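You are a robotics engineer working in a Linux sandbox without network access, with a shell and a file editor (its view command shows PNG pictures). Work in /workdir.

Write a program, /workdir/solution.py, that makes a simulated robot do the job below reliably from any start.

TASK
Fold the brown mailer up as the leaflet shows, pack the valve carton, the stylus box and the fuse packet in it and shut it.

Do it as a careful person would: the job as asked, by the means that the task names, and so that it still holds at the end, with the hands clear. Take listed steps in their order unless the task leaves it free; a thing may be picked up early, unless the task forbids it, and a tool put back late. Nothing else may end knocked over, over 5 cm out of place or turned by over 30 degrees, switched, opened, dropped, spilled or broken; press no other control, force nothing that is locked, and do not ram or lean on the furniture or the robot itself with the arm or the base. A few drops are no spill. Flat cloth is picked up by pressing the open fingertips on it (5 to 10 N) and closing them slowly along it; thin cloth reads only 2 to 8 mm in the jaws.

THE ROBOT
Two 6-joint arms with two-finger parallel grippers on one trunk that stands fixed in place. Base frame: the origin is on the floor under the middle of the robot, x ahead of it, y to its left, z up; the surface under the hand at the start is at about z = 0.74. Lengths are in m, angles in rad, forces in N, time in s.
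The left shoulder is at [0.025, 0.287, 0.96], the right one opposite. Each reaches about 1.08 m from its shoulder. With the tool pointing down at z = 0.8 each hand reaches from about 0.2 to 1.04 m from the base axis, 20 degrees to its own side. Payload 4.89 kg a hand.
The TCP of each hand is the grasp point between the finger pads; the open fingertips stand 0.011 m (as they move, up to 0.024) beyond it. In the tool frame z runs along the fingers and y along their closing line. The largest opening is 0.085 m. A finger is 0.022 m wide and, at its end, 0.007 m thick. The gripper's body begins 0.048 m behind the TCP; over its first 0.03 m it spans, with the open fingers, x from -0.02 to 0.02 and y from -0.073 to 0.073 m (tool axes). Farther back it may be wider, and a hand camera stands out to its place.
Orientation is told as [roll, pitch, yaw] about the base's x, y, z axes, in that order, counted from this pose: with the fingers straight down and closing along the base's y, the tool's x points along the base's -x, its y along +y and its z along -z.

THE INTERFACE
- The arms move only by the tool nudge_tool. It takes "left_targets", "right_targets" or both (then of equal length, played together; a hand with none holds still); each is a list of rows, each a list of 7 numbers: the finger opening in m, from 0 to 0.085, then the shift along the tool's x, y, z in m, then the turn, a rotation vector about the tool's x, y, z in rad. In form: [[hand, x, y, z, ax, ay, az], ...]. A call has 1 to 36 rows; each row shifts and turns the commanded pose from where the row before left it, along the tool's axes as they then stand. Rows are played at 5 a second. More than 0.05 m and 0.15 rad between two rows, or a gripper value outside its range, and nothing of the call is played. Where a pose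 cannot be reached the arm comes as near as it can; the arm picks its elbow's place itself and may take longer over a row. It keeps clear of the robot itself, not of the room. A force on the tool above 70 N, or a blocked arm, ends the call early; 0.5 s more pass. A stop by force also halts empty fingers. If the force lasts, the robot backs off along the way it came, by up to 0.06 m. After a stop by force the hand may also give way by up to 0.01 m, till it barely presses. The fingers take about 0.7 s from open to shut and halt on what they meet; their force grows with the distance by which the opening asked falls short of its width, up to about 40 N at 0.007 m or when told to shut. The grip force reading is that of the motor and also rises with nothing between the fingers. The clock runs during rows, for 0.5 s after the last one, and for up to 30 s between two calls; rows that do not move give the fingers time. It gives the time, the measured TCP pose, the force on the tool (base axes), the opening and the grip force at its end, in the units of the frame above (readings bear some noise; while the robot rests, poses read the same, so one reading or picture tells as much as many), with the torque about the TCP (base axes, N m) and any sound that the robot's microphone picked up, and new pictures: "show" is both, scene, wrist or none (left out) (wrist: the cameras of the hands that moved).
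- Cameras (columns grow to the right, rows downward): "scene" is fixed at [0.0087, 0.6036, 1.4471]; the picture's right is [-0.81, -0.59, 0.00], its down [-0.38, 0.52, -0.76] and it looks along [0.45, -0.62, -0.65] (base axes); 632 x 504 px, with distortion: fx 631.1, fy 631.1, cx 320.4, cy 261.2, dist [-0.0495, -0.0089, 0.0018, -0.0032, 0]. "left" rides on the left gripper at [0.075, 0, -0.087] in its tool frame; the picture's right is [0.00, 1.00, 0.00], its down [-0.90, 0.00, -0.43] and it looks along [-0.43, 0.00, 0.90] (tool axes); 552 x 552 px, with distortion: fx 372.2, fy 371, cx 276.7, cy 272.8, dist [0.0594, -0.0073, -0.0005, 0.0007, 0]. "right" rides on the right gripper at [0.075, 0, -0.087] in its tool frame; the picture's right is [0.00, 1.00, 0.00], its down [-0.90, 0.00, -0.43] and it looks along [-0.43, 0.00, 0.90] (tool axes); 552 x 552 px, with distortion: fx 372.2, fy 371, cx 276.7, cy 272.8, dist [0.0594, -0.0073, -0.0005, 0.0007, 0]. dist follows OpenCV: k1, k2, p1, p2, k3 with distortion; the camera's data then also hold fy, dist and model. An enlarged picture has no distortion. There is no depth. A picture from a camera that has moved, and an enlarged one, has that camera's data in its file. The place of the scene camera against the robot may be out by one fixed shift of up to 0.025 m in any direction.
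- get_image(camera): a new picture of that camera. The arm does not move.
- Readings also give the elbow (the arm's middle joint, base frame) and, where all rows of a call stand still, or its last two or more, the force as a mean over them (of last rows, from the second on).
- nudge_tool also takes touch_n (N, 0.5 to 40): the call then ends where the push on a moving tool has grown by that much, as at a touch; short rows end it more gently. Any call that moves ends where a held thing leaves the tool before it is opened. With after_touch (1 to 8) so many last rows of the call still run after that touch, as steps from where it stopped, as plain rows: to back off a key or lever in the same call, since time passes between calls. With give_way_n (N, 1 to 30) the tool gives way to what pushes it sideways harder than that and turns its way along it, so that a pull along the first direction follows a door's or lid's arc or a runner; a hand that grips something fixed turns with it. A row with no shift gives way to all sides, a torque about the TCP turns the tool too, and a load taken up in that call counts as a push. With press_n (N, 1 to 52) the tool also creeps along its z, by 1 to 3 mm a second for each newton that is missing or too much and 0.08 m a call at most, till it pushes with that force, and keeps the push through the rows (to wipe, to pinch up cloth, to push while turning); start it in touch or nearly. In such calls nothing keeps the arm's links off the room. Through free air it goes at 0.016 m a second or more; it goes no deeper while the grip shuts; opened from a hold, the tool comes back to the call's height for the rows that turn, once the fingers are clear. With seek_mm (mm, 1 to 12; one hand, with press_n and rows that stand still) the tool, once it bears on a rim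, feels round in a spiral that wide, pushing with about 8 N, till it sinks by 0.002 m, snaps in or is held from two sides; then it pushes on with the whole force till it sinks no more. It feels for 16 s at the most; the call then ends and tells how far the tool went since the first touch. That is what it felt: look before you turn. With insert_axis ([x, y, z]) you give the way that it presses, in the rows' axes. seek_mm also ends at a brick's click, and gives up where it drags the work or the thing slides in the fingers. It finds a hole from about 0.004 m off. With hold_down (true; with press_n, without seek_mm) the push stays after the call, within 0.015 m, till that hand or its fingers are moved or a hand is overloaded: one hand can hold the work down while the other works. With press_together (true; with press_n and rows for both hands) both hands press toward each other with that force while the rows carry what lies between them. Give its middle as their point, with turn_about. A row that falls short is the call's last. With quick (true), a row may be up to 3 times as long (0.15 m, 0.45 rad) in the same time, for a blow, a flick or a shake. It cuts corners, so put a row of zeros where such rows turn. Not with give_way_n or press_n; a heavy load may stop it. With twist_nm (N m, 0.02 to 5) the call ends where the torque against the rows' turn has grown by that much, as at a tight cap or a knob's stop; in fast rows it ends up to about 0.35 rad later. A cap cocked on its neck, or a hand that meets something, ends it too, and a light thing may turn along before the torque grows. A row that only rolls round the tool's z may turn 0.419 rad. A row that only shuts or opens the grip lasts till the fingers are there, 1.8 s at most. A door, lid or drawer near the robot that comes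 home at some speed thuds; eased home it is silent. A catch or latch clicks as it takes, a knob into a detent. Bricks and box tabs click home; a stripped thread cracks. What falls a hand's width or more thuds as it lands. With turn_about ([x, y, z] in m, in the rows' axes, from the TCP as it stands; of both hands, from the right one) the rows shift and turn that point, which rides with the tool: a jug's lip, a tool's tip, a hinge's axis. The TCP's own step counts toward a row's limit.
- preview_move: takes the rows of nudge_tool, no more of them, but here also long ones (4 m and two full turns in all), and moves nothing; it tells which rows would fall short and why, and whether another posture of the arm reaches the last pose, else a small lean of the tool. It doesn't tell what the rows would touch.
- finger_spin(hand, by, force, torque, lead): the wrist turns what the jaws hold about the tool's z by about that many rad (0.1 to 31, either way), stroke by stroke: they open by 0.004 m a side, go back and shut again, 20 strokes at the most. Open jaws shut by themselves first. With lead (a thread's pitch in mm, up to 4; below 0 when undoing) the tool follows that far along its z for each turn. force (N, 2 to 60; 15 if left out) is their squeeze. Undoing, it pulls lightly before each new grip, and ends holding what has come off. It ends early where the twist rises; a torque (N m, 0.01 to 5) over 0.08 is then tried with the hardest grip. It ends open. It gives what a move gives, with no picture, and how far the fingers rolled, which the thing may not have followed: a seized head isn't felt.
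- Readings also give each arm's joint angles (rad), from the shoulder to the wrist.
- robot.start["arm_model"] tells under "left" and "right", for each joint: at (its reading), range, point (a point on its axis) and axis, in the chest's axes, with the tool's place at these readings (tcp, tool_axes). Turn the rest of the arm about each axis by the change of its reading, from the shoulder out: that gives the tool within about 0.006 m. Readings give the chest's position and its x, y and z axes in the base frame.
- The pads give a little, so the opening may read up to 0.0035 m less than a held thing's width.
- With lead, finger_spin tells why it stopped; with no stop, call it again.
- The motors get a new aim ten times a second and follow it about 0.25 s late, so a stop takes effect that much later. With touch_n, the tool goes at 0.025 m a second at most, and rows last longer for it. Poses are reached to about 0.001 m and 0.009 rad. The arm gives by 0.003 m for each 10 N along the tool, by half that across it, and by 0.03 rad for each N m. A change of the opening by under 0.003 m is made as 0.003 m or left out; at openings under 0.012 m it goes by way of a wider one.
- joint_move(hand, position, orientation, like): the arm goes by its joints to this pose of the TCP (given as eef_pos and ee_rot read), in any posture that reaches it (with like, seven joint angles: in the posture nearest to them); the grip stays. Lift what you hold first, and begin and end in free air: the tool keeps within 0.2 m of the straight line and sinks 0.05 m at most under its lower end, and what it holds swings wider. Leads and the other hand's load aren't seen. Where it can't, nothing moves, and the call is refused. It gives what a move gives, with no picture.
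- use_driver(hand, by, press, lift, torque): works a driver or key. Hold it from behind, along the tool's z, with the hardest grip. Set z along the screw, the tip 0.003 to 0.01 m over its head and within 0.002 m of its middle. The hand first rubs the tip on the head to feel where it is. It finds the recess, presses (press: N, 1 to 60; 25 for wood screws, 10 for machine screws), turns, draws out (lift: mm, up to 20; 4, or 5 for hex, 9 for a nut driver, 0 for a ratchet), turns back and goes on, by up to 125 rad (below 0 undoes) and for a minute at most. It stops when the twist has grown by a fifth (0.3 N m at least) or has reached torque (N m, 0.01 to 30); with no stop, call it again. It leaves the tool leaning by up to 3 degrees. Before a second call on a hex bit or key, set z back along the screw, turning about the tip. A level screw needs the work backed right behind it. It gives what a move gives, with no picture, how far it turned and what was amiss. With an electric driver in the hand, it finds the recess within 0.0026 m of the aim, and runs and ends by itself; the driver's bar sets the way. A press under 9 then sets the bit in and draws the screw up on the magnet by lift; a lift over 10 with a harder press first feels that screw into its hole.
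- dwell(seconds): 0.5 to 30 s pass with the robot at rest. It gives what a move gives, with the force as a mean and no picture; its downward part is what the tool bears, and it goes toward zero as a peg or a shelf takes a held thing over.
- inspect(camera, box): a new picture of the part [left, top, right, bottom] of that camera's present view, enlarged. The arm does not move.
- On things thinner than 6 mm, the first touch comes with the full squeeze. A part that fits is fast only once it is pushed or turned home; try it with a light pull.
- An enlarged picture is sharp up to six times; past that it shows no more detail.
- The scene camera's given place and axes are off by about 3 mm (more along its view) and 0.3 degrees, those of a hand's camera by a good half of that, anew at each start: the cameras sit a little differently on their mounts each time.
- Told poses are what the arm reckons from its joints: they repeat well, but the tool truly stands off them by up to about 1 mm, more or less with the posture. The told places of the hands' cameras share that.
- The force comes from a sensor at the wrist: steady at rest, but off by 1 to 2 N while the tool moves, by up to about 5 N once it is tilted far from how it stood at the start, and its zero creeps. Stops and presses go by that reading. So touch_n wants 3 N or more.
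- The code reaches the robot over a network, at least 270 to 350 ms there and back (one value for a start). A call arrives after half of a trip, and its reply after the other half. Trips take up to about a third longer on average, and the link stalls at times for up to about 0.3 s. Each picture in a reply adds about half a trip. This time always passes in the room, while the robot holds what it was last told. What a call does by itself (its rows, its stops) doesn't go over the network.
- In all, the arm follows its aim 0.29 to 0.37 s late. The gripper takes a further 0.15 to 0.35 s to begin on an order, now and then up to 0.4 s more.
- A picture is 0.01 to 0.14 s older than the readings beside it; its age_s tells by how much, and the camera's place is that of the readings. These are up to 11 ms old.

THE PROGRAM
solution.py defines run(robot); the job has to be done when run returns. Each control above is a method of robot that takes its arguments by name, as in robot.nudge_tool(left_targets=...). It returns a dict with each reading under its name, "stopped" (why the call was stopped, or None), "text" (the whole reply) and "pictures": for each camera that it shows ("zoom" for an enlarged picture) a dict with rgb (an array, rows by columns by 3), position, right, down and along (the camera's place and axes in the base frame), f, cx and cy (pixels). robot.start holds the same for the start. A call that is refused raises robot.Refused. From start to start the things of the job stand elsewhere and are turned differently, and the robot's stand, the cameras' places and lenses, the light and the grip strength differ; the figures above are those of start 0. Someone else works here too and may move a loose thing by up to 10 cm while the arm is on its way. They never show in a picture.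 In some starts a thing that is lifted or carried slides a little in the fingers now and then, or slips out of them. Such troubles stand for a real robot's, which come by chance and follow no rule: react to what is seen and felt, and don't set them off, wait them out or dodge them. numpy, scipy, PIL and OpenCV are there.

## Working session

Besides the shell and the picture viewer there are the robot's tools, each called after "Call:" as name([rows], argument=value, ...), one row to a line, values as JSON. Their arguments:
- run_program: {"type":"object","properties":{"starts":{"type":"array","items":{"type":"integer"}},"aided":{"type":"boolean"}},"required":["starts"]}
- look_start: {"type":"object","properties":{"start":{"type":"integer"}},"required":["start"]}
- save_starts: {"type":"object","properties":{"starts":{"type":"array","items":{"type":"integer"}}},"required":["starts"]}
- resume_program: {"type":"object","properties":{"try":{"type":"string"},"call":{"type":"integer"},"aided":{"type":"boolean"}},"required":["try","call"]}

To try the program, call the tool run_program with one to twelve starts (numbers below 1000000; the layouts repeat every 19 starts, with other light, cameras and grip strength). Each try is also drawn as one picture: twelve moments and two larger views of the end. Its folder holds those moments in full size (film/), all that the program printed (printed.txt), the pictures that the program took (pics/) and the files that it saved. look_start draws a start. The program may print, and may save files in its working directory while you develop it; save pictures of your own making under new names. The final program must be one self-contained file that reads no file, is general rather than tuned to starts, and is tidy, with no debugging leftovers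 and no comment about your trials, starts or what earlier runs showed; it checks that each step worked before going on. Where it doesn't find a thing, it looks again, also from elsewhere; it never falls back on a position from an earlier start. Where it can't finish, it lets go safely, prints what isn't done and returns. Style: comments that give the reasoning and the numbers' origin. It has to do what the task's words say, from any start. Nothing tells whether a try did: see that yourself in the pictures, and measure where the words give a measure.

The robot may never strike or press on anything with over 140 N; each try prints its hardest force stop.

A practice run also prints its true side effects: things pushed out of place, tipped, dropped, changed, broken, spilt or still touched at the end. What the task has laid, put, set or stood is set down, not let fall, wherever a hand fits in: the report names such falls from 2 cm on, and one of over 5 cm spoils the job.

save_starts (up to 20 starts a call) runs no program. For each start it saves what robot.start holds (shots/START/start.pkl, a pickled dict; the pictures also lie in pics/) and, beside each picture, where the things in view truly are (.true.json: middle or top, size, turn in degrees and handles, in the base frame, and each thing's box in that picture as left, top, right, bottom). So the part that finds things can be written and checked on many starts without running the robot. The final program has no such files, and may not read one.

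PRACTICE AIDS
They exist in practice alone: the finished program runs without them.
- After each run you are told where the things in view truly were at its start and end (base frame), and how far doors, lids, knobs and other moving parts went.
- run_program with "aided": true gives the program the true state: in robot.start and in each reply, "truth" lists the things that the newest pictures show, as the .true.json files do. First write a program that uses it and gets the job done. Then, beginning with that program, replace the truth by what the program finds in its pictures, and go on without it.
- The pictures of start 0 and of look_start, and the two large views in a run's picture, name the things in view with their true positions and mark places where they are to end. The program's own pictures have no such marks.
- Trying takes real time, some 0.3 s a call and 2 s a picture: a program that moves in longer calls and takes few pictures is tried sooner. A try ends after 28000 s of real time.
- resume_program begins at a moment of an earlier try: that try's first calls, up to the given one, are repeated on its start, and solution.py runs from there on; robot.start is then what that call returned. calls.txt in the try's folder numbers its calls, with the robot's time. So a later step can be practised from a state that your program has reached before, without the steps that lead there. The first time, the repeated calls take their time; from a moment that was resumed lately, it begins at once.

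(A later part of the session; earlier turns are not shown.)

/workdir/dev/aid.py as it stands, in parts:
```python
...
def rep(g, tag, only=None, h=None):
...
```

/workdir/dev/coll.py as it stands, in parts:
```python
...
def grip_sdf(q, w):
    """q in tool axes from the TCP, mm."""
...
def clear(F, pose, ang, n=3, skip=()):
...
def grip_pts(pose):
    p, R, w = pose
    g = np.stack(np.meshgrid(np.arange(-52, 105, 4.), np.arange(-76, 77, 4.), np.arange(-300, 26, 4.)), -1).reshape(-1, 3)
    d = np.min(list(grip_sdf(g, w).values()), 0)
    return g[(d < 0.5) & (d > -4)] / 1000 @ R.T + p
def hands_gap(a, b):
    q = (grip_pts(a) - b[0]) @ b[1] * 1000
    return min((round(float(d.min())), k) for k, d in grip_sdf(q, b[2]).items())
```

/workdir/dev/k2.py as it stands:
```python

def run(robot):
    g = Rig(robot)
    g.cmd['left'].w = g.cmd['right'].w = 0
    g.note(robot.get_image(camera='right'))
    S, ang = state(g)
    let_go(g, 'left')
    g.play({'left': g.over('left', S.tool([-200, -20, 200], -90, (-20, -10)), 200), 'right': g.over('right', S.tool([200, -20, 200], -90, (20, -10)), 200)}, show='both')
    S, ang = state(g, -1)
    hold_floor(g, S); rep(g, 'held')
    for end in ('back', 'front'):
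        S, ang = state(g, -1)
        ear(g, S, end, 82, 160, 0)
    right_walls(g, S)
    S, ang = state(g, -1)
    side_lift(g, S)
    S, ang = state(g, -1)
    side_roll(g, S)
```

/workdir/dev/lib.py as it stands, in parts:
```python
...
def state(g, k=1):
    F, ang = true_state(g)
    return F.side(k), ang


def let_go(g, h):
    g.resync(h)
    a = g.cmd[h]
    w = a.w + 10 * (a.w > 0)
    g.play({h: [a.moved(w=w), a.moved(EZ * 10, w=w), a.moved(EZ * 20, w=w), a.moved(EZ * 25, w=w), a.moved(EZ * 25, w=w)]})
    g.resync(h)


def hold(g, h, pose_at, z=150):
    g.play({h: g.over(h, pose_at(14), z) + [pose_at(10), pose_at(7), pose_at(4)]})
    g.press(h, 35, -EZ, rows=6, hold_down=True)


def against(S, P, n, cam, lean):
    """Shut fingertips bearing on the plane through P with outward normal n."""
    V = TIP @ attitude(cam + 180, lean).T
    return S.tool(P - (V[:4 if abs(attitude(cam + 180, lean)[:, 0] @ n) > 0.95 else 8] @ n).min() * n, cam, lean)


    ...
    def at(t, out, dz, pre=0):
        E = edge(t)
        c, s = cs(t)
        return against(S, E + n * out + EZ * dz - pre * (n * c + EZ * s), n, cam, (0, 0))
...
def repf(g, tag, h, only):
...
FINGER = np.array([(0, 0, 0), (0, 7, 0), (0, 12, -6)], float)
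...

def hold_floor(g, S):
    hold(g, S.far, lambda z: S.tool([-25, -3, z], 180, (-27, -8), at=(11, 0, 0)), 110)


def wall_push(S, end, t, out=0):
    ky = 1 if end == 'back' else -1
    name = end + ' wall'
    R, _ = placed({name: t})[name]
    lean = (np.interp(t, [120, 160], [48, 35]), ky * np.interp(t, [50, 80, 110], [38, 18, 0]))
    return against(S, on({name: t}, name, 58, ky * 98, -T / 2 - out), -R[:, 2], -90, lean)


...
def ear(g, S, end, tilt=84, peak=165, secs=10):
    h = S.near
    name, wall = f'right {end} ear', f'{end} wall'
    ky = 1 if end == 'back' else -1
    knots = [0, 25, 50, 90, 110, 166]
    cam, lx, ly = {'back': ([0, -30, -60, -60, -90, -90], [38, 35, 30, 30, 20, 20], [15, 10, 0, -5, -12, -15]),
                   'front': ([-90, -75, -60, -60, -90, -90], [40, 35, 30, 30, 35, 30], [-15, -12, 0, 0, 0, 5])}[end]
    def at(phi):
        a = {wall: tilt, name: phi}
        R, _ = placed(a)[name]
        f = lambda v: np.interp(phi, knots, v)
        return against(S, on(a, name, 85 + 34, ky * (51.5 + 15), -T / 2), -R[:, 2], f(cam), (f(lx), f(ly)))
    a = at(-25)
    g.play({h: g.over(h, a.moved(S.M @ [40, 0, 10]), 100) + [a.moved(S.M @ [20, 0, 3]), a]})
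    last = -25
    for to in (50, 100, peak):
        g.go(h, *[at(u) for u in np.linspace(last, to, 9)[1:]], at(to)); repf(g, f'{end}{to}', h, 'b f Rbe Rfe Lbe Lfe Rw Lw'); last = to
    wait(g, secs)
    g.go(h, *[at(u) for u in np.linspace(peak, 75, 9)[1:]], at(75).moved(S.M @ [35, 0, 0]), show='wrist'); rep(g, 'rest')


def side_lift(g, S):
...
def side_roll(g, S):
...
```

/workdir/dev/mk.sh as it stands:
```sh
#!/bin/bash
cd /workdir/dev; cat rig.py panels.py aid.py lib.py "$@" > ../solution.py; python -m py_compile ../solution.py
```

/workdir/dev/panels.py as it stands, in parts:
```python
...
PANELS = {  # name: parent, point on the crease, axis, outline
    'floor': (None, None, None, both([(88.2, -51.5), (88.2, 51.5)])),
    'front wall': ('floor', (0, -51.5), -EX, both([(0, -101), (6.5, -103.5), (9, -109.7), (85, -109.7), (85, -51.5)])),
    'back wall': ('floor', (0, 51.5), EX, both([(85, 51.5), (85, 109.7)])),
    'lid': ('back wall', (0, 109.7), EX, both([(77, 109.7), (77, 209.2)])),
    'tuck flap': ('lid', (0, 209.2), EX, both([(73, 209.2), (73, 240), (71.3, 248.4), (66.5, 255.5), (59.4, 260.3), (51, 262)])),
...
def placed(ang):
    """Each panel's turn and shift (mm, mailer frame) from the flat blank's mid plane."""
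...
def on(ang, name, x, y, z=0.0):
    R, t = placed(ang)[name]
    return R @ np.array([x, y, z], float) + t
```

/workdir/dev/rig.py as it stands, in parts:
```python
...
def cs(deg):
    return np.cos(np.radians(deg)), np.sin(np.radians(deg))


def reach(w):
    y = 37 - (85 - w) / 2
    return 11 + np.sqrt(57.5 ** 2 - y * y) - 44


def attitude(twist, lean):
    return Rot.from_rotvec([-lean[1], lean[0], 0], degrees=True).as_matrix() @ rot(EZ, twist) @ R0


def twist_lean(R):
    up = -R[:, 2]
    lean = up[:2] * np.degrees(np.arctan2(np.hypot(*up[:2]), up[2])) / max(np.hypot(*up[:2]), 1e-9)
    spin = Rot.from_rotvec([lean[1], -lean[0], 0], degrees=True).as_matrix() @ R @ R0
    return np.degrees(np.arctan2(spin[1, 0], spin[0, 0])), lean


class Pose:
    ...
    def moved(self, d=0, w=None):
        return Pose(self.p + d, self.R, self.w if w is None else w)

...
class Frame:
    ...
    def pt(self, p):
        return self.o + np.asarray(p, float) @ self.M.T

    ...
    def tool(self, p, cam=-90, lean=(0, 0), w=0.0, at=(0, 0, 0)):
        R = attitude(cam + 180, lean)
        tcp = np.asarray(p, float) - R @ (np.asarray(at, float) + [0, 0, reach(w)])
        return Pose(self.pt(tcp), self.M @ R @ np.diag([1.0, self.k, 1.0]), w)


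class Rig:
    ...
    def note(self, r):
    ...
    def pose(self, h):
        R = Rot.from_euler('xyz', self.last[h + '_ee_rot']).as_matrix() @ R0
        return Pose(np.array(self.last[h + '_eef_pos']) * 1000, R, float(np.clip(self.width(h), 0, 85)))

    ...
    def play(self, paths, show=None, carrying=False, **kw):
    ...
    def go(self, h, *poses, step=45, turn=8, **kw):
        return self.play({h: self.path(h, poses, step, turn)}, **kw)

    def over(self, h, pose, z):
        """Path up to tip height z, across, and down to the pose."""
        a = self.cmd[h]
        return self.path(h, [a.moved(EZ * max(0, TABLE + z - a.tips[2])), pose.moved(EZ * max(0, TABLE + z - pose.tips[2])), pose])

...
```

Call:
resume_program(try="037_start2", call=55, aided=true)

```text
start 2: the program ran to its end; ended at 420 s after 42 calls; force stops 0; side effects: spares box is still touched; spares box front is still touched; picture: runs/038_start2/film.png
truly, at the start (base frame, m): brown mailer middle [0.479, -0.013, 0.741], turned -82.0 degrees; valve carton middle [0.555, 0.313, 0.752], turned 87.0 degrees; brown mailer inside top [0.483, -0.012, 0.743], turned -82.0 degrees; stylus box middle [0.491, -0.282, 0.749], turned 95.0 degrees; fuse packet middle [0.405, -0.304, 0.748], turned -67.0 degrees; brown mailer right inner wall middle [0.506, -0.192, 0.741], turned to -0.0 degrees (shut 90.0, open 0.0); brown mailer right wall top middle [0.502, -0.161, 0.741], turned to -0.0 degrees (shut 90.0, open 0.0); brown mailer right back ear middle [0.573, -0.107, 0.741], turned to 0.0 degrees (shut 90.0, open 0.0); brown mailer right lid wing middle [0.652, -0.086, 0.741], turned to 0.0 degrees (shut 90.0, open 0.0); brown mailer right outer wall middle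 [0.497, -0.129, 0.741], turned to -0.0 degrees (shut 90.0, open 0.0); brown mailer left inner wall middle [0.453, 0.167, 0.741], turned to -0.0 degrees (shut 90.0, open 0.0); brown mailer left wall top middle [0.457, 0.136, 0.741], turned to -0.0 degrees (shut 90.0, open 0.0); brown mailer left back ear middle [0.542, 0.105, 0.741], turned to 0.0 degrees (shut 90.0, open 0.0); brown mailer left outer wall middle [0.462, 0.104, 0.741], turned to -0.0 degrees (shut 90.0, open 0.0); brown mailer left lid wing middle [0.623, 0.108, 0.741], turned to 0.0 degrees (shut 90.0, open 0.0); brown mailer left front ear middle [0.385, 0.082, 0.741], turned to -0.0 degrees (shut 90.0, open 0.0)
truly, at the end (base frame, m): brown mailer middle [0.517, -0.042, 0.741], turned -128.0 degrees; valve carton middle [0.555, 0.313, 0.752], turned 87.0 degrees; brown mailer inside top [0.52, -0.045, 0.743], turned -128.0 degrees; brown mailer front wall middle [0.473, -0.009, 0.77], turned to 83.2 degrees (shut 90.0, open 0.0); brown mailer right front ear middle [0.441, -0.087, 0.771], turned to 96.9 degrees (shut 90.0, open 0.0); brown mailer left inner wall middle [0.576, 0.035, 0.804], turned to 68.1 degrees (shut 90.0, open 0.0); brown mailer left lid wing middle [0.632, -0.008, 0.848], turned to -0.7 degrees (shut 90.0, open 0.0); brown mailer back wall middle [0.562, -0.077, 0.77], turned to 80.0 degrees (shut 90.0, open 0.0); brown mailer left front ear middle [0.506, 0.069, 0.766], turned to -100.1 degrees (shut 90.0, open 0.0); brown mailer right back ear middle [0.494, -0.128, 0.773], turned to 96.5 degrees (shut 90.0, open 0.0); brown mailer left wall top middle [0.593, 0.056, 0.791], turned to 39.3 degrees (shut 90.0, open 0.0); brown mailer left back ear middle [0.598, 0.006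, 0.773], turned to 82.6 degrees (shut 90.0, open 0.0); brown mailer left outer wall middle [0.582, 0.042, 0.765], turned to 52.0 degrees (shut 90.0, open 0.0); brown mailer lid middle [0.572, -0.085, 0.848], turned to 0.2 degrees (shut 90.0, open 0.0); brown mailer right outer wall middle [0.445, -0.135, 0.742], turned to 0.6 degrees (shut 90.0, open 0.0); brown mailer tuck flap middle [0.582, -0.093, 0.922], turned to 0.2 degrees (shut 90.0, open 0.0)
truly, parts that move: brown mailer right inner wall turns from 90 (shut) to 0 (open) degrees: -0 at the start, -0 to 0.1 on the way, 0.1 at the end; brown mailer right wall top turns from 90 (shut) to 0 (open) degrees: -0 at the start, -0.1 to 0.1 on the way, 0 at the end; brown mailer right back ear turns from 90 (shut) to 0 (open) degrees: 0 at the start, -31.2 to 162 on the way, 96.5 at the end; brown mailer right lid wing turns from 90 (shut) to 0 (open) degrees: 0 at the start, -1.4 to 1.5 on the way, -1.3 at the end; brown mailer right outer wall turns from 90 (shut) to 0 (open) degrees: -0 at the start, -0 to 0.8 on the way, 0.6 at the end; brown mailer left inner wall turns from 90 (shut) to 0 (open) degrees: -0 at the start, -0 to 117.2 on the way, 68.1 at the end; brown mailer left wall top turns from 90 (shut) to 0 (open) degrees: -0 at the start, -1.1 to 74.8 on the way, 39.3 at the end; brown mailer left back ear turns from 90 (shut) to 0 (open) degrees: 0 at the start, -31.2 to 157.7 on the way, 82.6 at the end
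SHORT left 13 2 []
[5] held: Lbe=-15 Lfe=-22 Rbe=97 Rfe=97 b=78 f=78
[7] back50 b=84 f=77 Rbe=97 Rfe=97 Lbe=48 Lfe=-22 F [-1.3 -1.2  0.2] w 0
[8] back100 b=86 f=77 Rbe=97 Rfe=97 Lbe=98 Lfe=-22 F [-1.4 -1.5  1.2] w 0
[9] back160 b=80 f=77 Rbe=97 Rfe=97 Lbe=158 Lfe=-22 F [-0.7 -2.6  0.8] w 0
[10] rest: Lbe=83 Lfe=-22 Rbe=97 Rfe=97 b=78 f=77
[12] front50 b=78 f=80 Rbe=97 Rfe=97 Lbe=82 Lfe=-59 F [ -9.3 -13.1  -6.1] w 0 | d 22.9,20.5,-17.7
[13] front100 b=79 f=83 Rbe=97 Rfe=97 Lbe=82 Lfe=-104 F [  1.4 -11.3  -5.2] w 0 | d 15.6,5.8,-18.3
[14] front160 b=79 f=81 Rbe=97 Rfe=97 Lbe=82 Lfe=-133 F [ 0.2 -2.2  0.4] w 0 | d 1.7,0.7,-3.2
[15] rest: Lbe=82 Lfe=-100 Rbe=97 Rfe=97 b=79 f=83 | d -0.3,-0.6,-0.9
[17] back b=79 f=83 F [ 0.5 -2.9  0.2] w 0
[20] front b=79 f=83 F [ 1.1 -1.3  0.3] w 0
[21] rest: Lbe=82 Lfe=-100 Rbe=97 Rfe=97 b=79 f=83
[24] pre -1.1 Lout=0 Ltop=-0 Lin=0 F [-5.9  1.6  0.8] w 0
[25] up Lout=3 Ltop=14 Lin=14 F [-5.2  1.2  1.1] w 0
[26] down Lout=1 Ltop=1 Lin=1 F [0.2 0.  0.8] w 0
[27] top Lout=78 Ltop=7 Lin=6 F [-0.9 -2.5 -0.3] w 0
[28] rest: Lbe=83 Lfe=-100 Lout=37 Rbe=97 Rfe=97 b=79 f=83
[31] (93, 60, 13) Lout=94 Ltop=60 Lin=13 Lbe=113 Lfe=-100 b=79 f=83 F [-0.6 -1.   1.8] w 60
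[32] (91, 80, 13) Lout=93 Ltop=75 Lin=17 Lbe=108 Lfe=-100 b=79 f=83 F [-0.1 -0.5  2.6] w 60
[33] (90, 96, 14) Lout=90 Ltop=73 Lin=40 Lbe=98 Lfe=-100 b=78 f=83 F [ 1.5 -1.5  2.4] w 60
[34] (90, 98, 30) Lout=88 Ltop=72 Lin=58 Lbe=91 Lfe=-100 b=78 f=83 F [ 0.5 -0.1  2.2] w 44
[35] (90, 98, 45) Lout=89 Ltop=70 Lin=75 Lbe=91 Lfe=-100 b=78 f=83 F [0.4 0.4 2.5] w 34
[36] (90, 95, 62) Lout=89 Ltop=68 Lin=89 Lbe=89 Lfe=-100 b=78 f=83 F [ 3.3 -0.6  0.4] w 28
[37] (90, 86, 82) Lout=89 Ltop=67 Lin=102 Lbe=89 Lfe=-100 b=78 f=83 F [ 0.6 -1.6  2.1] w 18
[38] (90, 82, 94) Lout=90 Ltop=65 Lin=109 Lbe=90 Lfe=-100 b=79 f=83 F [ 1.8 -1.5  2.3] w 13
[39] (90, 86, 96) Lout=90 Ltop=64 Lin=115 Lbe=90 Lfe=-100 b=79 f=83 F [ 3.1 -1.7  3.9] w 10
[40] z 17 Lout=90 Ltop=62 Lin=117 Lbe=90 Lfe=-100 b=80 f=83 F [ 1.8 -1.1  6.2] w 9
[41] z 14 Lout=90 Ltop=63 Lin=117 Lbe=90 Lfe=-100 b=80 f=83 F [ 1.8 -1.7  9.4] w 9
[42] rest: Lbe=83 Lfe=-100 Lin=68 Lout=52 Ltop=39 Rbe=96 Rfe=97 b=80 f=83
```

```bash
cd /workdir/dev; python - <<'EOF'
s=open('lib.py').read()
s=s.replace("S.tool([-25, -3, z], 180, (-27, -8), at=(11, 0, 0)), 110)","S.tool([-50, -18, z], 180, (-10, 0), at=(11, 0, 0)), 110)")
s=s.replace("a = at(-25)","a = at(-50)").replace("last = -25","last = -50")
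s=s.replace("for to in (50, 100, peak):","for to in (50, peak):").replace("np.linspace(last, to, 9)[1:]], at(to)); repf(g, f'{end}{to}'","np.linspace(last, to, 11)[1:]], at(to)); repf(g, f'{end}{to}'")
open('lib.py','w').write(s)
EOF
sed -i 's/82, 160, 0/82, 163, 0/' k2.py; ./mk.sh k2.py
```

```text
(no output)
```

Call:
resume_program(try="037_start2", call=55, aided=true)

```text
start 2: the program ran to its end; ended at 415 s after 40 calls; force stops 0; side effects: spares box is still touched; spares box front is still touched; picture: runs/039_start2/film.png
truly, at the start (base frame, m): brown mailer middle [0.479, -0.013, 0.741], turned -82.0 degrees; valve carton middle [0.555, 0.313, 0.752], turned 87.0 degrees; brown mailer inside top [0.483, -0.012, 0.743], turned -82.0 degrees; stylus box middle [0.491, -0.282, 0.749], turned 95.0 degrees; fuse packet middle [0.405, -0.304, 0.748], turned -67.0 degrees; brown mailer right inner wall middle [0.506, -0.192, 0.741], turned to -0.0 degrees (shut 90.0, open 0.0); brown mailer right wall top middle [0.502, -0.161, 0.741], turned to -0.0 degrees (shut 90.0, open 0.0); brown mailer right back ear middle [0.573, -0.107, 0.741], turned to 0.0 degrees (shut 90.0, open 0.0); brown mailer right lid wing middle [0.652, -0.086, 0.741], turned to 0.0 degrees (shut 90.0, open 0.0); brown mailer right outer wall middle [0.497, -0.129, 0.741], turned to -0.0 degrees (shut 90.0, open 0.0); brown mailer left inner wall middle [0.453, 0.167, 0.741], turned to -0.0 degrees (shut 90.0, open 0.0); brown mailer left wall top middle [0.457, 0.136, 0.741], turned to -0.0 degrees (shut 90.0, open 0.0); brown mailer left back ear middle [0.542, 0.105, 0.741], turned to 0.0 degrees (shut 90.0, open 0.0); brown mailer left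 outer wall middle [0.462, 0.104, 0.741], turned to -0.0 degrees (shut 90.0, open 0.0); brown mailer left lid wing middle [0.623, 0.108, 0.741], turned to 0.0 degrees (shut 90.0, open 0.0); brown mailer left front ear middle [0.385, 0.082, 0.741], turned to -0.0 degrees (shut 90.0, open 0.0)
truly, at the end (base frame, m): brown mailer middle [0.502, -0.004, 0.741], turned -90.0 degrees; valve carton middle [0.555, 0.313, 0.752], turned 87.0 degrees; brown mailer inside top [0.506, -0.004, 0.743], turned -90.0 degrees; brown mailer right front ear middle [0.47, -0.086, 0.771], turned to 97.0 degrees (shut 90.0, open 0.0); brown mailer front wall middle [0.447, -0.004, 0.77], turned to 84.1 degrees (shut 90.0, open 0.0); brown mailer right back ear middle [0.532, -0.086, 0.77], turned to 96.8 degrees (shut 90.0, open 0.0); brown mailer left lid wing middle [0.556, 0.094, 0.85], turned to -0.7 degrees (shut 90.0, open 0.0); brown mailer back wall middle [0.554, -0.004, 0.771], turned to 88.4 degrees (shut 90.0, open 0.0); brown mailer right outer wall middle [0.502, -0.122, 0.742], turned to 0.2 degrees (shut 90.0, open 0.0); brown mailer left wall top middle [0.502, 0.081, 0.8], turned to 80.2 degrees (shut 90.0, open 0.0); brown mailer lid middle [0.556, -0.004, 0.849], turned to 0.2 degrees (shut 90.0, open 0.0); brown mailer left inner wall middle [0.502, 0.077, 0.772], turned to 99.0 degrees (shut 90.0, open 0.0); brown mailer tuck flap middle [0.558, -0.004, 0.925], turned to 0.2 degrees (shut 90.0, open 0.0); brown mailer left outer wall middle [0.502, 0.084, 0.771], turned to 89.6 degrees (shut 90.0, open 0.0); brown mailer left front ear middle [0.47, 0.081, 0.771], turned to 89.4 degrees (shut 90.0, open 0.0); mailer leaflet middle [0.87, 0.113, 0.873], turned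 -100.0 degrees
truly, parts that move: brown mailer right inner wall turns from 90 (shut) to 0 (open) degrees: -0 at the start, -0 to 0.1 on the way, 0.1 at the end; brown mailer right wall top turns from 90 (shut) to 0 (open) degrees: -0 at the start, -0 to 0.1 on the way, 0 at the end; brown mailer right back ear turns from 90 (shut) to 0 (open) degrees: 0 at the start, 0 to 96.9 on the way, 96.8 at the end; brown mailer right lid wing turns from 90 (shut) to 0 (open) degrees: 0 at the start, -1.3 to 0 on the way, -1.3 at the end; brown mailer right outer wall turns from 90 (shut) to 0 (open) degrees: -0 at the start, -0 to 0.2 on the way, 0.2 at the end; brown mailer left inner wall turns from 90 (shut) to 0 (open) degrees: -0 at the start, -0 to 103.5 on the way, 99 at the end; brown mailer left wall top turns from 90 (shut) to 0 (open) degrees: -0 at the start, -0.4 to 91.8 on the way, 80.2 at the end; brown mailer left back ear turns from 90 (shut) to 0 (open) degrees: 0 at the start, -15.3 to 160.2 on the way, 89.8 at the end
SHORT left 13 2 []
[5] held: Lfe=-22 Rbe=97 Rfe=97 b=78 f=81
[7] back50 b=84 f=81 Rbe=97 Rfe=97 Lbe=48 Lfe=-22 F [-2.1 -1.3  0.4] w 0
[8] back163 b=78 f=81 Rbe=97 Rfe=97 Lbe=160 Lfe=-22 F [-0.5 -1.7  0.8] w 0
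[9] rest: Lbe=84 Lfe=-22 Rbe=97 Rfe=97 b=77 f=81
[11] front50 b=77 f=84 Rbe=97 Rfe=97 Lbe=84 Lfe=48 F [-1.7 -3.3 -0.6] w 0
[12] front163 b=77 f=82 Rbe=97 Rfe=97 Lbe=84 Lfe=161 F [-1.7 -1.2  0.9] w 0
[13] rest: Lbe=84 Lfe=84 Rbe=97 Rfe=97 b=77 f=80
[15] back b=93 f=80 F [-2.1  1.8  0.5] w 0
[18] front b=88 f=85 F [ 0.9 -9.6  1. ] w 0 | d 1.4,4.4,-3.0
[19] rest: Lbe=84 Lfe=84 Rbe=97 Rfe=97 b=88 f=83
[22] pre -0.9 Lout=0 Ltop=-0 Lin=0 F [-9.7 -0.7  2.6] w 0
[23] up Lout=-0 Ltop=15 Lin=17 F [-6.9 -1.1  2.1] w 0
[24] down Lout=0 Ltop=2 Lin=4 F [ 0.1 -0.9  2.2] w 0
[25] top Lout=77 Ltop=8 Lin=9 F [-1.9 -2.1  1.1] w 0
[26] rest: Lfe=84 Lin=4 Ltop=3 Rbe=97 Rfe=97 b=87 f=83
[29] (93, 60, 13) Lout=90 Ltop=62 Lin=16 Lbe=90 Lfe=90 b=86 f=83 F [-0.6  0.5  1.8] w 60
[30] (91, 80, 13) Lout=90 Ltop=80 Lin=15 Lbe=90 Lfe=90 b=86 f=83 F [ 0.7 -1.6  1.8] w 60
[31] (90, 96, 14) Lout=87 Ltop=92 Lin=21 Lbe=89 Lfe=89 b=86 f=83 F [ 2.5 -0.5  1.9] w 60
[32] (90, 98, 30) Lout=89 Ltop=92 Lin=36 Lbe=89 Lfe=91 b=86 f=84 F [-0.1 -0.   3. ] w 44
[33] (90, 98, 45) Lout=90 Ltop=91 Lin=52 Lbe=89 Lfe=93 b=86 f=84 F [-0.5 -0.2  3.5] w 35
[34] (90, 95, 62) Lout=89 Ltop=91 Lin=63 Lbe=89 Lfe=90 b=86 f=84 F [ 0.4 -0.6  2. ] w 29
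[35] (90, 86, 82) Lout=89 Ltop=87 Lin=77 Lbe=89 Lfe=89 b=86 f=84 F [0.3 1.  2.4] w 21
[36] (90, 82, 94) Lout=89 Ltop=74 Lin=98 Lbe=89 Lfe=89 b=86 f=83 F [ 1.7 -1.1  5.2] w 16
[37] (90, 86, 96) Lout=90 Ltop=77 Lin=104 Lbe=90 Lfe=89 b=86 f=83 F [-1.  -0.8  5.5] w 10
[38] z 17 Lout=90 Ltop=80 Lin=100 Lbe=90 Lfe=90 b=88 f=84 F [-2.4 -0.9  7. ] w 10 SOUND heard: click
[39] z 14 Lout=90 Ltop=80 Lin=100 Lbe=90 Lfe=90 b=88 f=84 F [-3.4 -1.4  9.3] w 10
[40] rest: Lin=99 Lout=90 Ltop=80 Rbe=97 Rfe=97 b=88 f=84
```

```bash
cd /workdir/dev; cat coll.py | head -60; ls ../runs/039_start2/pics ../runs/039_start2/film; tail -1 ../runs/039_start2/calls.txt
```

```text
"""Offline clearance between a gripper and the mailer's panels (mm)."""
def _seg(y, s, a, b, r):
    a, b = np.array(a, float), np.array(b, float); d = b - a
    t = np.clip(((y - a[0]) * d[0] + (s - a[1]) * d[1]) / (d @ d), 0, 1)
    return np.hypot(y - a[0] - t * d[0], s - a[1] - t * d[1]) - r
def _ext(*ds):
    d = np.stack(ds); return np.linalg.norm(np.maximum(d, 0), axis=0) + np.minimum(d.max(0), 0)
def _rng(v, a, b): return np.maximum(a - v, v - b)
def grip_sdf(q, w):
    """q in tool axes from the TCP, mm."""
    e = reach(w) * 1000; h = w * 500
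    x, y, s = q[:, 0], np.abs(q[:, 1]), -q[:, 2]; ax = np.abs(x); t = s + e
    top = (np.interp(h, [0, 20, 42.5], [56, 60, 63]), np.interp(h, [0, 20, 42.5], [64, 75, 88]))
    c, sn = cs(25.5); u = (x - 75) * c + (s - 87) * -sn; v = (x - 75) * sn + (s - 87) * c
    return {
        'tip': _ext(ax - 11, _rng(y, h, h + 7), _rng(t, 0, 12)),
        'step': _ext(ax - 8, _rng(y, h, h + 12), _rng(t, 6, 12)),
        'pad': _ext(ax - 11, _rng(y, h, h + 12), _rng(t, 12, 38)),
        'knuckle': _ext(ax - 14, _seg(y, t, (h + 7, 45), (h + 24, 48), 7)),
        'coupler': _ext(ax - 14, _seg(y, s, (h + 24, 48 - e), top, 6.5)),
        'link': _ext(ax - 19.5, _seg(y, s, (h + 7, 52 - e), (13, 82), 6)),
        'palm': _ext(ax - 20, y - np.clip(15 + (s - 48), 15, 42), _rng(s, 48, 100)),
        'body': _ext(np.hypot(x, y) - np.clip(25 + (s - 88) * 0.7, 25, 40), _rng(s, 88, 200)),
        'wrist': _ext(np.hypot(x, y) - 50, _rng(s, 190, 300)),
        'camera': np.minimum(_ext(np.abs(u) - 16, y - 16, _rng(v, -3, 36)), _ext(y - 12, _seg(x, s, (38, 122), (72, 108), 5))),
    }
_S = {}
for _n, (_, _, _, _poly) in PANELS.items():
    P = np.array(_poly, np.float32); pts = []
    for a, b in zip(P, np.roll(P, -1, 0)):
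        k = int(np.linalg.norm(b - a) / 2) + 1; pts += [a + (b - a) * i / k for i in range(k)]
    for x in np.arange(P[:, 0].min(), P[:, 0].max(), 4):
        for y in np.arange(P[:, 1].min(), P[:, 1].max(), 4):
            if cv2.pointPolygonTest(P, (float(x), float(y)), False) > 0: pts.append((x, y))
    _S[_n] = np.c_[np.array(pts), np.zeros(len(pts))]
_G = np.stack(np.meshgrid(np.arange(-450, 450, 8.), np.arange(-300, 300, 8.), [-T / 2]), -1).reshape(-1, 3)
def clear(F, pose, ang, n=3, skip=()):
    p, R, w = pose; pl = placed(ang); out = []
    groups = [(k, _S[k] @ pl[k][0].T + pl[k][1]) for k in PANELS] + [('table', _G)]
    for k, pts in groups:
        q = ((pts / 1000) @ F.M.T + F.o - p) @ R * 1000
        for part, d in grip_sdf(q, w).items():
            if (k, part) not in skip and (None, part) not in skip: out.append((round(float(d.min()) - T / 2, 1), k, part))
    out.sort(); seen = set(); res = []
    for o in out:
        if o[1] not in seen: seen.add(o[1]); res.append(o)
    return res[:n]
def grip_pts(pose):
    p, R, w = pose
    g = np.stack(np.meshgrid(np.arange(-52, 105, 4.), np.arange(-76, 77, 4.), np.arange(-300, 26, 4.)), -1).reshape(-1, 3)
    d = np.min(list(grip_sdf(g, w).values()), 0)
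    return g[(d < 0.5) & (d > -4)] / 1000 @ R.T + p
def hands_gap(a, b):
    q = (grip_pts(a) - b[0]) @ b[1] * 1000
    return min((round(float(d.min())), k) for k, d in grip_sdf(q, b[2]).items())
../runs/039_start2/film:
00_297s.png
01_306s.png
02_323s.png
03_323s.png
04_341s.png
05_360s.png
06_379s.png
07_385s.png
08_406s.png
09_406s.png
10_414s.png
11_415s.png

../runs/039_start2/pics:
080_right.json
080_right.png
081_right.json
081_right.png
083_left.json
083_left.png
083_right.json
083_right.png
083_scene.json
083_scene.png
090_left.json
090_left.png
095_left.json
095_left.png
101_left.json
101_left.png
101_scene.json
101_scene.png
106_left.json
106_left.png
109_left.json
109_left.png
110_left.json
110_left.png
110_scene.json
110_scene.png
124_left.json
124_left.png
124_scene.json
124_scene.png
95 414.4 s nudge_tool
```

View /workdir/runs/039_start2/film.png

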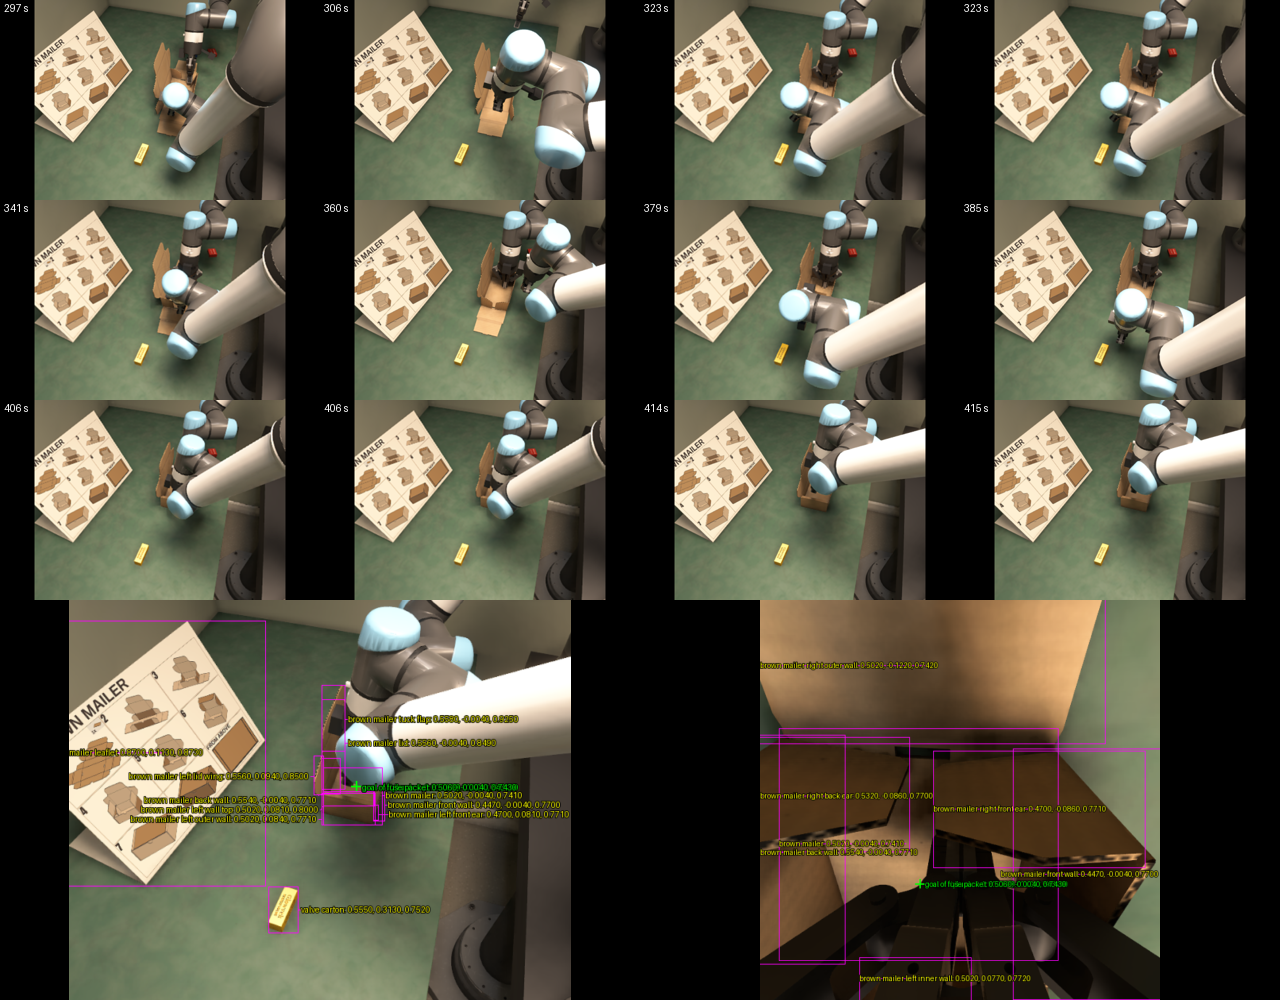

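```bash
cd /workdir/dev; python - <<'EOF'
s=open('coll.py').read()
s=s.replace("e = reach(w) * 1000; h = w * 500","e = reach(w); h = w / 2")
s=s.replace("p, R, w = pose; pl","p, R, w = pose.p, pose.R, pose.w; pl").replace("q = ((pts / 1000) @ F.M.T + F.o - p) @ R * 1000","q = (pts @ F.M.T + F.o - p) @ R")
s=s.replace("    p, R, w = pose\n","    p, R, w = pose.p, pose.R, pose.w\n").replace("/ 1000 @ R.T + p","@ R.T + p").replace("(grip_pts(a) - b[0]) @ b[1] * 1000","(grip_pts(a) - b.p) @ b.R").replace("b[2]","b.w")
open('collmm.py','w').write(s)
s=open('lib.py').read()
a=s.index('def hold_floor'); b=s.index('def wall_push')
s=s[:a]+'''def hold_floor(g, S):
    hold(g, S.far, lambda z: S.tool([-54, 0, z], -90, (1, -5), 56, at=(-11, -28, 0)), 110)


def hold_rim(g, S):
    hold(g, S.far, lambda z: S.tool([-83, -12, z + 58], 180, (-25, 0), 44, at=(11, 0, 0)), 130)


'''+s[b:]
s+='''

BOX = {n: 90 for n in PANELS if 'wall' in n or 'ear' in n}


def flap_pose(S, phi, w, out=0, tilt=87):
    a = {'back wall': tilt, 'tuck flap': phi}
    return S.tool(on(a, 'tuck flap', 73 - 24 + out, 209.2 + 27), 180 + tilt - 90 + phi, (90, 0), 0).moved(w=w)


def fold_flap(g, S, peak=105):
    h = S.near
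    a = flap_pose(S, 0, 60, 60)
    g.play({h: g.over(h, a, 180)})
    g.go(h, flap_pose(S, 0, 60), flap_pose(S, 0, 60), step=20, show='wrist')
    g.go(h, *[flap_pose(S, 0, 0)] * 6); repf(g, 'pinch', h, 'b lid tuck')
    for ps in (np.arange(0, 50, 6), np.linspace(50, peak, 9)):
        g.go(h, *[flap_pose(S, p, 0) for p in ps]); repf(g, f'flap {ps[-1]}', h, 'b lid tuck')
    g.go(h, *[flap_pose(S, p, 0) for p in np.linspace(peak, 60, 7)]); repf(g, 'back', h, 'b lid tuck')
    g.go(h, *[flap_pose(S, 60, 30)] * 4, flap_pose(S, 60, 30, 60), show='both'); rep(g, 'rest')


def wing_pose(S, om):
    f = lambda v: np.interp(om, [0, 30, 90, 130, 170], v)
    a = {'back wall': f([87, 90, 88, 84, 81]), 'lid': f([0, 8, 0, -3, -6]), 'right lid wing': om}
    R, _ = placed(a)['right lid wing']
    return against(S, on(a, 'right lid wing', 77 + 36, 109.7 + 48, -T / 2), -R[:, 2], f([180, 180, 165, 145, 130]), (f([55, 55, 55, 50, 42]), f([5, 0, -18, -38, -50]))), a


def fold_wing(g, S, peak=165):
    h = S.near
    at = lambda om: wing_pose(S, om)[0]
    a = at(-30)
    g.play({h: g.over(h, a.moved(S.M @ [50, 0, 20]), 130) + [a.moved(S.M @ [25, 0, 5]), a]})
    last = -30
    for to in (30, 100, peak):
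        g.go(h, *[at(u) for u in np.linspace(last, to, 9)[1:]], at(to)); repf(g, f'wing {to}', h, 'b lid tuck Rw Lw'); last = to
    g.go(h, *[at(u) for u in np.linspace(peak, 75, 10)[1:]], at(75).moved(S.M @ [45, 0, 10]), show='both'); rep(g, 'rest')
'''
open('lib.py','w').write(s)
open('k3.py','w').write('''
def run(robot):
    g = Rig(robot)
    g.cmd['left'].w = 30; g.cmd['right'].w = 0
    g.note(robot.get_image(camera='left'))
    S, ang = state(g)
    let_go(g, 'right')
    g.play({'left': g.over('left', S.tool([-200, -20, 200], -90, (-20, -10)), 200), 'right': g.over('right', S.tool([200, -20, 200], -90, (20, -10)), 200)}, show='both')
    S, ang = state(g)
    hold_floor(g, S); rep(g, 'held')
    S, ang = state(g)
    side_lift(g, S)
    S, ang = state(g)
    side_roll(g, S)
    let_go(g, 'left')
    g.go('right', S.tool([200, -20, 200], -90, (20, -10)))
    S, ang = state(g)
    hold_rim(g, S); rep(g, 'held')
    fold_flap(g, S)
    fold_wing(g, S)
''')
EOF
cat > off.sh <<'EOF'
#!/bin/bash
cd /workdir/dev; cat rig.py panels.py aid.py lib.py collmm.py - > /tmp/off.py; python /tmp/off.py
EOF
chmod +x off.sh; ./off.sh <<'EOF'
S = Frame(500, 0, -90)
hf = S.tool([-54, 0, 2.7], -90, (1, -5), 56, at=(-11, -28, 0)); print('hold floor', clear(S, hf, BOX, 5))
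hr = S.tool([-83, -12, 61], 180, (-25, 0), 44, at=(11, 0, 0)); print('rim', clear(S, hr, BOX, 5))
for phi in (0, 50, 108):
    p = flap_pose(S, phi, 2.7); print(phi, clear(S, p, {**BOX, 'back wall': 87, 'tuck flap': phi}), hands_gap(p, hr), np.round(twist_lean(p.R)[0]))
for om in (-30, 0, 30, 60, 90, 130, 165):
    p, a = wing_pose(S, om); print(om, clear(S, p, {**BOX, **a, 'tuck flap': 57}), hands_gap(p, hr), np.round(twist_lean(p.R)[0]), np.round(p.p - 242 * p.R[:, 2]))
EOF
```

```text
hold floor [(-1.8, 'floor', 'tip'), (0.9, 'table', 'tip'), (7.3, 'left inner wall', 'palm'), (7.3, 'left wall top', 'palm'), (7.4, 'left outer wall', 'palm')]
rim [(-1.0, 'left lid wing', 'coupler'), (0.6, 'left inner wall', 'tip'), (0.6, 'left wall top', 'tip'), (3.5, 'left front ear', 'tip'), (4.0, 'left outer wall', 'tip')]
0 [(-0.0, 'tuck flap', 'pad'), (14.7, 'lid', 'pad'), (18.5, 'right lid wing', 'link')] (142, 'link') -93.0
50 [(-0.0, 'tuck flap', 'pad'), (13.8, 'right lid wing', 'link'), (14.7, 'lid', 'pad')] (135, 'link') -43.0
108 [(-4.8, 'right lid wing', 'coupler'), (-0.0, 'tuck flap', 'pad'), (9.7, 'lid', 'pad')] (127, 'link') 15.0
-30 [(-4.7, 'right lid wing', 'pad'), (29.0, 'lid', 'tip'), (49.3, 'right outer wall', 'tip')] (178, 'tip') -90.0 [ 609. -318.  998.]
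0 [(0.0, 'right lid wing', 'step'), (29.2, 'lid', 'tip'), (49.3, 'right outer wall', 'tip')] (184, 'tip') -90.0 [ 590. -331.  999.]
30 [(0.9, 'right lid wing', 'step'), (28.7, 'lid', 'tip'), (47.4, 'right outer wall', 'tip')] (178, 'tip') -90.0 [ 536. -331.  999.]
60 [(0.9, 'right lid wing', 'tip'), (26.9, 'lid', 'tip'), (41.5, 'right outer wall', 'tip')] (168, 'tip') -97.0 [ 489. -321.  996.]
90 [(0.9, 'right lid wing', 'tip'), (27.4, 'lid', 'step'), (38.3, 'right outer wall', 'tip')] (151, 'tip') -105.0 [ 449. -300.  990.]
130 [(0.2, 'right lid wing', 'tip'), (23.2, 'lid', 'step'), (41.2, 'tuck flap', 'knuckle')] (127, 'pad') -125.0 [ 391. -247.  973.]
165 [(0.2, 'right lid wing', 'tip'), (8.5, 'lid', 'tip'), (35.6, 'tuck flap', 'knuckle')] (113, 'tip') -138.0 [ 377. -204.  962.]
```

```bash
cd /workdir/dev; sed -i 's/73 - 24 + out, 209.2 + 27/73 - 26 + out, 209.2 + 36/; s/\[-83, -12, z + 58\], 180, (-25, 0), 44/[-83, -14, z + 58], 180, (-25, -4), 44/' lib.py; sed -i 's/S.tool(\[-83, -14, z + 58\], 180, (-25, -4), 44/S.tool([-83, -18, z + 58], 180, (-25, 0), 36/' lib.py; ./mk.sh k3.py
```

```text
(no output)
```

Call:
resume_program(try="039_start2", call=95, aided=true)

```text
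start 2: the program ran to its end; ended at 533 s after 42 calls; force stops 0; side effects: spares box left roll is still touched; picture: runs/040_start2/film.png
truly, at the start (base frame, m): brown mailer middle [0.479, -0.013, 0.741], turned -82.0 degrees; valve carton middle [0.555, 0.313, 0.752], turned 87.0 degrees; brown mailer inside top [0.483, -0.012, 0.743], turned -82.0 degrees; stylus box middle [0.491, -0.282, 0.749], turned 95.0 degrees; fuse packet middle [0.405, -0.304, 0.748], turned -67.0 degrees; brown mailer right inner wall middle [0.506, -0.192, 0.741], turned to -0.0 degrees (shut 90.0, open 0.0); brown mailer right wall top middle [0.502, -0.161, 0.741], turned to -0.0 degrees (shut 90.0, open 0.0); brown mailer right back ear middle [0.573, -0.107, 0.741], turned to 0.0 degrees (shut 90.0, open 0.0); brown mailer right lid wing middle [0.652, -0.086, 0.741], turned to 0.0 degrees (shut 90.0, open 0.0); brown mailer right outer wall middle [0.497, -0.129, 0.741], turned to -0.0 degrees (shut 90.0, open 0.0); brown mailer left inner wall middle [0.453, 0.167, 0.741], turned to -0.0 degrees (shut 90.0, open 0.0); brown mailer left wall top middle [0.457, 0.136, 0.741], turned to -0.0 degrees (shut 90.0, open 0.0); brown mailer left back ear middle [0.542, 0.105, 0.741], turned to 0.0 degrees (shut 90.0, open 0.0); brown mailer left outer wall middle [0.462, 0.104, 0.741], turned to -0.0 degrees (shut 90.0, open 0.0); brown mailer left lid wing middle [0.623, 0.108, 0.741], turned to 0.0 degrees (shut 90.0, open 0.0); brown mailer left front ear middle [0.385, 0.082, 0.741], turned to -0.0 degrees (shut 90.0, open 0.0)
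truly, at the end (base frame, m): brown mailer middle [0.501, 0.004, 0.741], turned -90.0 degrees; valve carton middle [0.555, 0.313, 0.752], turned 87.0 degrees; brown mailer inside top [0.505, 0.004, 0.743], turned -90.0 degrees; stylus box middle [0.486, -0.35, 0.749], turned 94.0 degrees; fuse packet middle [0.405, -0.304, 0.748], turned -67.0 degrees; brown mailer left wall top middle [0.501, 0.09, 0.799], turned to 95.5 degrees (shut 90.0, open 0.0); brown mailer left front ear middle [0.472, 0.09, 0.77], turned to 89.4 degrees (shut 90.0, open 0.0); brown mailer left inner wall middle [0.501, 0.086, 0.771], turned to 83.8 degrees (shut 90.0, open 0.0); brown mailer left outer wall middle [0.501, 0.093, 0.771], turned to 89.5 degrees (shut 90.0, open 0.0); brown mailer left back ear middle [0.531, 0.089, 0.77], turned to 89.4 degrees (shut 90.0, open 0.0); brown mailer left lid wing middle [0.558, 0.102, 0.85], turned to -1.5 degrees (shut 90.0, open 0.0); brown mailer right lid wing middle [0.535, -0.073, 0.851], turned to 90.8 degrees (shut 90.0, open 0.0); brown mailer front wall middle [0.449, 0.005, 0.77], turned to 88.8 degrees (shut 90.0, open 0.0); brown mailer lid middle [0.557, 0.004, 0.849], turned to -1.3 degrees (shut 90.0, open 0.0); brown mailer back wall middle [0.553, 0.004, 0.771], turned to 88.4 degrees (shut 90.0, open 0.0); brown mailer right back ear middle [0.53, -0.08, 0.77], turned to 92.0 degrees (shut 90.0, open 0.0)
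truly, parts that move: brown mailer right inner wall turns from 90 (shut) to 0 (open) degrees: -0 at the start, -0 to 1.1 on the way, 1.1 at the end; brown mailer right wall top turns from 90 (shut) to 0 (open) degrees: -0 at the start, -0 to 1 on the way, 1 at the end; brown mailer right back ear turns from 90 (shut) to 0 (open) degrees: 0 at the start, 0 to 96.9 on the way, 92 at the end; brown mailer right lid wing turns from 90 (shut) to 0 (open) degrees: 0 at the start, -1.3 to 171.9 on the way, 90.8 at the end; brown mailer right outer wall turns from 90 (shut) to 0 (open) degrees: -0 at the start, -0 to 0.7 on the way, 0.7 at the end; brown mailer left inner wall turns from 90 (shut) to 0 (open) degrees: -0 at the start, -0 to 103.5 on the way, 83.8 at the end; brown mailer left wall top turns from 90 (shut) to 0 (open) degrees: -0 at the start, -0.4 to 95.5 on the way, 95.5 at the end; brown mailer left back ear turns from 90 (shut) to 0 (open) degrees: 0 at the start, -15.3 to 160.2 on the way, 89.4 at the end
SHORT right 16 2 []
[5] held: Lbe=89 Lfe=89 Lin=99 Lout=90 Ltop=80 Rbe=97 Rfe=97 b=89 f=88
[8] pre -0.1 Rout=0 Rtop=0 Rin=0 F [ 1.8 -0.3  1.7] w 0 | d -2.9,0.1,0.1
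[9] up Rout=-0 Rtop=1 Rin=1 F [-0.4 -0.2 -0.4] w 0 | d -1.5,0.1,0.1
[10] down Rout=0 Rtop=1 Rin=1 F [-0.2 -0.5  1.6] w 0 | d -0.7,0.1,0.1
[11] top Rout=1 Rtop=1 F [-2.   1.  -1.6] w 0 | d -0.7,-0.1,-0.1
[12] rest: Lfe=89 Lin=99 Lout=90 Ltop=80 Rfe=97 b=89 f=89
[15] (93, 60, 13) Rout=1 Rbe=97 Rfe=97 b=89 f=89 F [-0.3 -0.   0.7] w 60
[16] (91, 80, 13) Rout=1 Rbe=97 Rfe=97 b=89 f=89 F [-0.7  0.1  0.3] w 60
[17] (90, 96, 14) Rout=1 Rtop=1 Rbe=97 Rfe=97 b=89 f=89 F [-0.6 -0.3  0.1] w 60
[18] (90, 98, 30) Rout=1 Rtop=1 Rbe=97 Rfe=97 b=89 f=89 F [-0.8 -0.2  0.5] w 44
[19] (90, 98, 45) Rout=1 Rtop=1 Rbe=97 Rfe=97 b=89 f=89 F [-0.9  0.2  0.1] w 36
[20] (90, 95, 62) Rout=1 Rtop=1 Rbe=97 Rfe=97 b=89 f=89 F [-0.7 -0.2  0.6] w 28
[21] (90, 86, 82) Rout=1 Rtop=1 Rbe=97 Rfe=97 b=89 f=89 F [-0.6 -0.3  0.2] w 19
[22] (90, 82, 94) Rout=1 Rtop=1 Rbe=97 Rfe=97 b=89 f=89 F [-0.5 -0.5  0.5] w 13
[23] (90, 86, 96) Rout=1 Rtop=1 Rbe=92 Rfe=92 b=89 f=89 F [-0.7 -0.3 -0.1] w 8
[24] z 17 Rout=1 Rtop=1 Rbe=92 Rfe=92 b=89 f=89 F [-0.7 -0.5  0.3] w 8
[25] z 14 Rout=1 Rtop=1 Rbe=92 Rfe=92 b=89 f=89 F [-0.7 -0.3  0.5] w 8
[26] rest: Lbe=89 Lfe=89 Lin=99 Lout=90 Ltop=80 Rfe=92 b=89 f=89
SHORT left 13 27 []
[30] held: Lbe=90 Lfe=90 Lin=84 Lout=90 Ltop=95 b=89 f=89 | d 2.7,0.1,0.5
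[33] pinch b=89 lid=-2 tuck=0 F [-4.1  3.1 -0.6] w 3
[34] flap 48 b=88 lid=1 tuck=46 F [-4.4  2.2  2.8] w 3
[35] flap 105.0 b=88 lid=1 tuck=104 F [-3.4  2.1  8.8] w 3
[36] back b=88 lid=0 tuck=59 F [-6.8  2.9  2.7] w 3
[37] rest: Lbe=89 Lfe=89 Lin=84 Lout=90 Ltop=96 b=88 f=89 tuck=53
[39] wing 30 lid=3 F [-2.4  3.  -0.8] w 0
[40] wing 100 lid=1 F [-1.1  1.8 -0.7] w 0 | d -0.8,0.2,0.2
[41] wing 165 lid=-6 tuck=53 F [-3.6 -0.   0.3] w 0
[42] rest: Lbe=89 Lfe=89 Lin=84 Lout=90 Ltop=96 Rbe=92 Rlidw=91 b=88 f=89
```

```bash
cd /workdir/dev; ./off.sh <<'EOF'
S = Frame(500, 0, -90)
def roll(c1, c2, c3, s, lean, xo=None):
    a = {'right outer wall': c1, 'right wall top': c2, 'right inner wall': c3}
    n = -placed(a)['right inner wall'][0][:, 2]
    P = on(a, 'right inner wall', 153.2 + s, 0, -T / 2)
    V = FINGER @ attitude(90, (lean, 0)).T
    P = P - V[np.argmin(V @ n)]
    w = 60 if xo is None else (xo - P[0]) / cs(lean)[0]
    return S.tool(P, -90, (lean, -8), w, at=(0, w / 2, 0)), a
W = [roll(*w) for w in ((94, 35, 13, 50, 10), (93, 60, 13, 50, 10), (91, 80, 13, 46, 10), (90, 96, 14, 42, 10), (90, 98, 30, 42, 8, 91), (90, 95, 62, 42, 3, 91))]
WP = np.concatenate([grip_pts(p)[::3] for p, a in W])
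pts = []
for ang in [BOX, {**BOX, 'left front ear': 97, 'left back ear': 97}] + [{**BOX, **a} for p, a in W]:
    pl = placed(ang); pts += [S.pt(_S[k] @ pl[k][0].T + pl[k][1]) for k in PANELS if k != 'floor']
pts = np.unique(np.round(np.concatenate(pts), 1), axis=0)
def score(v):
    p = S.tool([v[0], v[1], 2.7], v[2], v[3:5], 0)
    d = lambda P: min(x.min() for x in grip_sdf((P - p.p) @ p.R, 0).values())
    return d(pts) - 1.35, d(WP)
from scipy.optimize import minimize
for c in (-90, -120, -60, -150, 90):
    r = minimize(lambda v: -min(score(v)[0], score(v)[1] - 4), [-25, 0, c, -10, -3], method='Nelder-Mead', options=dict(maxfev=150, initial_simplex=np.array([-25, 0, c, -10, -3]) + np.r_[np.zeros((1, 5)), np.diag([10, 8, 15, -8, 5])]))
    print(np.round(r.x), np.round(score(r.x), 1))
EOF
```

```text
[-27.  -2. -92. -10.   2.] [-3.2  0.8]
[ -21.    7. -132.   -9.  -10.] [ 6.3 10.2]
[-21.  -3. -48.  -9.  -2.] [4.1 8.1]
[ -19.   -6. -133.  -10.   -2.] [5.3 9.3]
[-25.   1.  90. -10.  -2.] [-5.1 -1. ]
```

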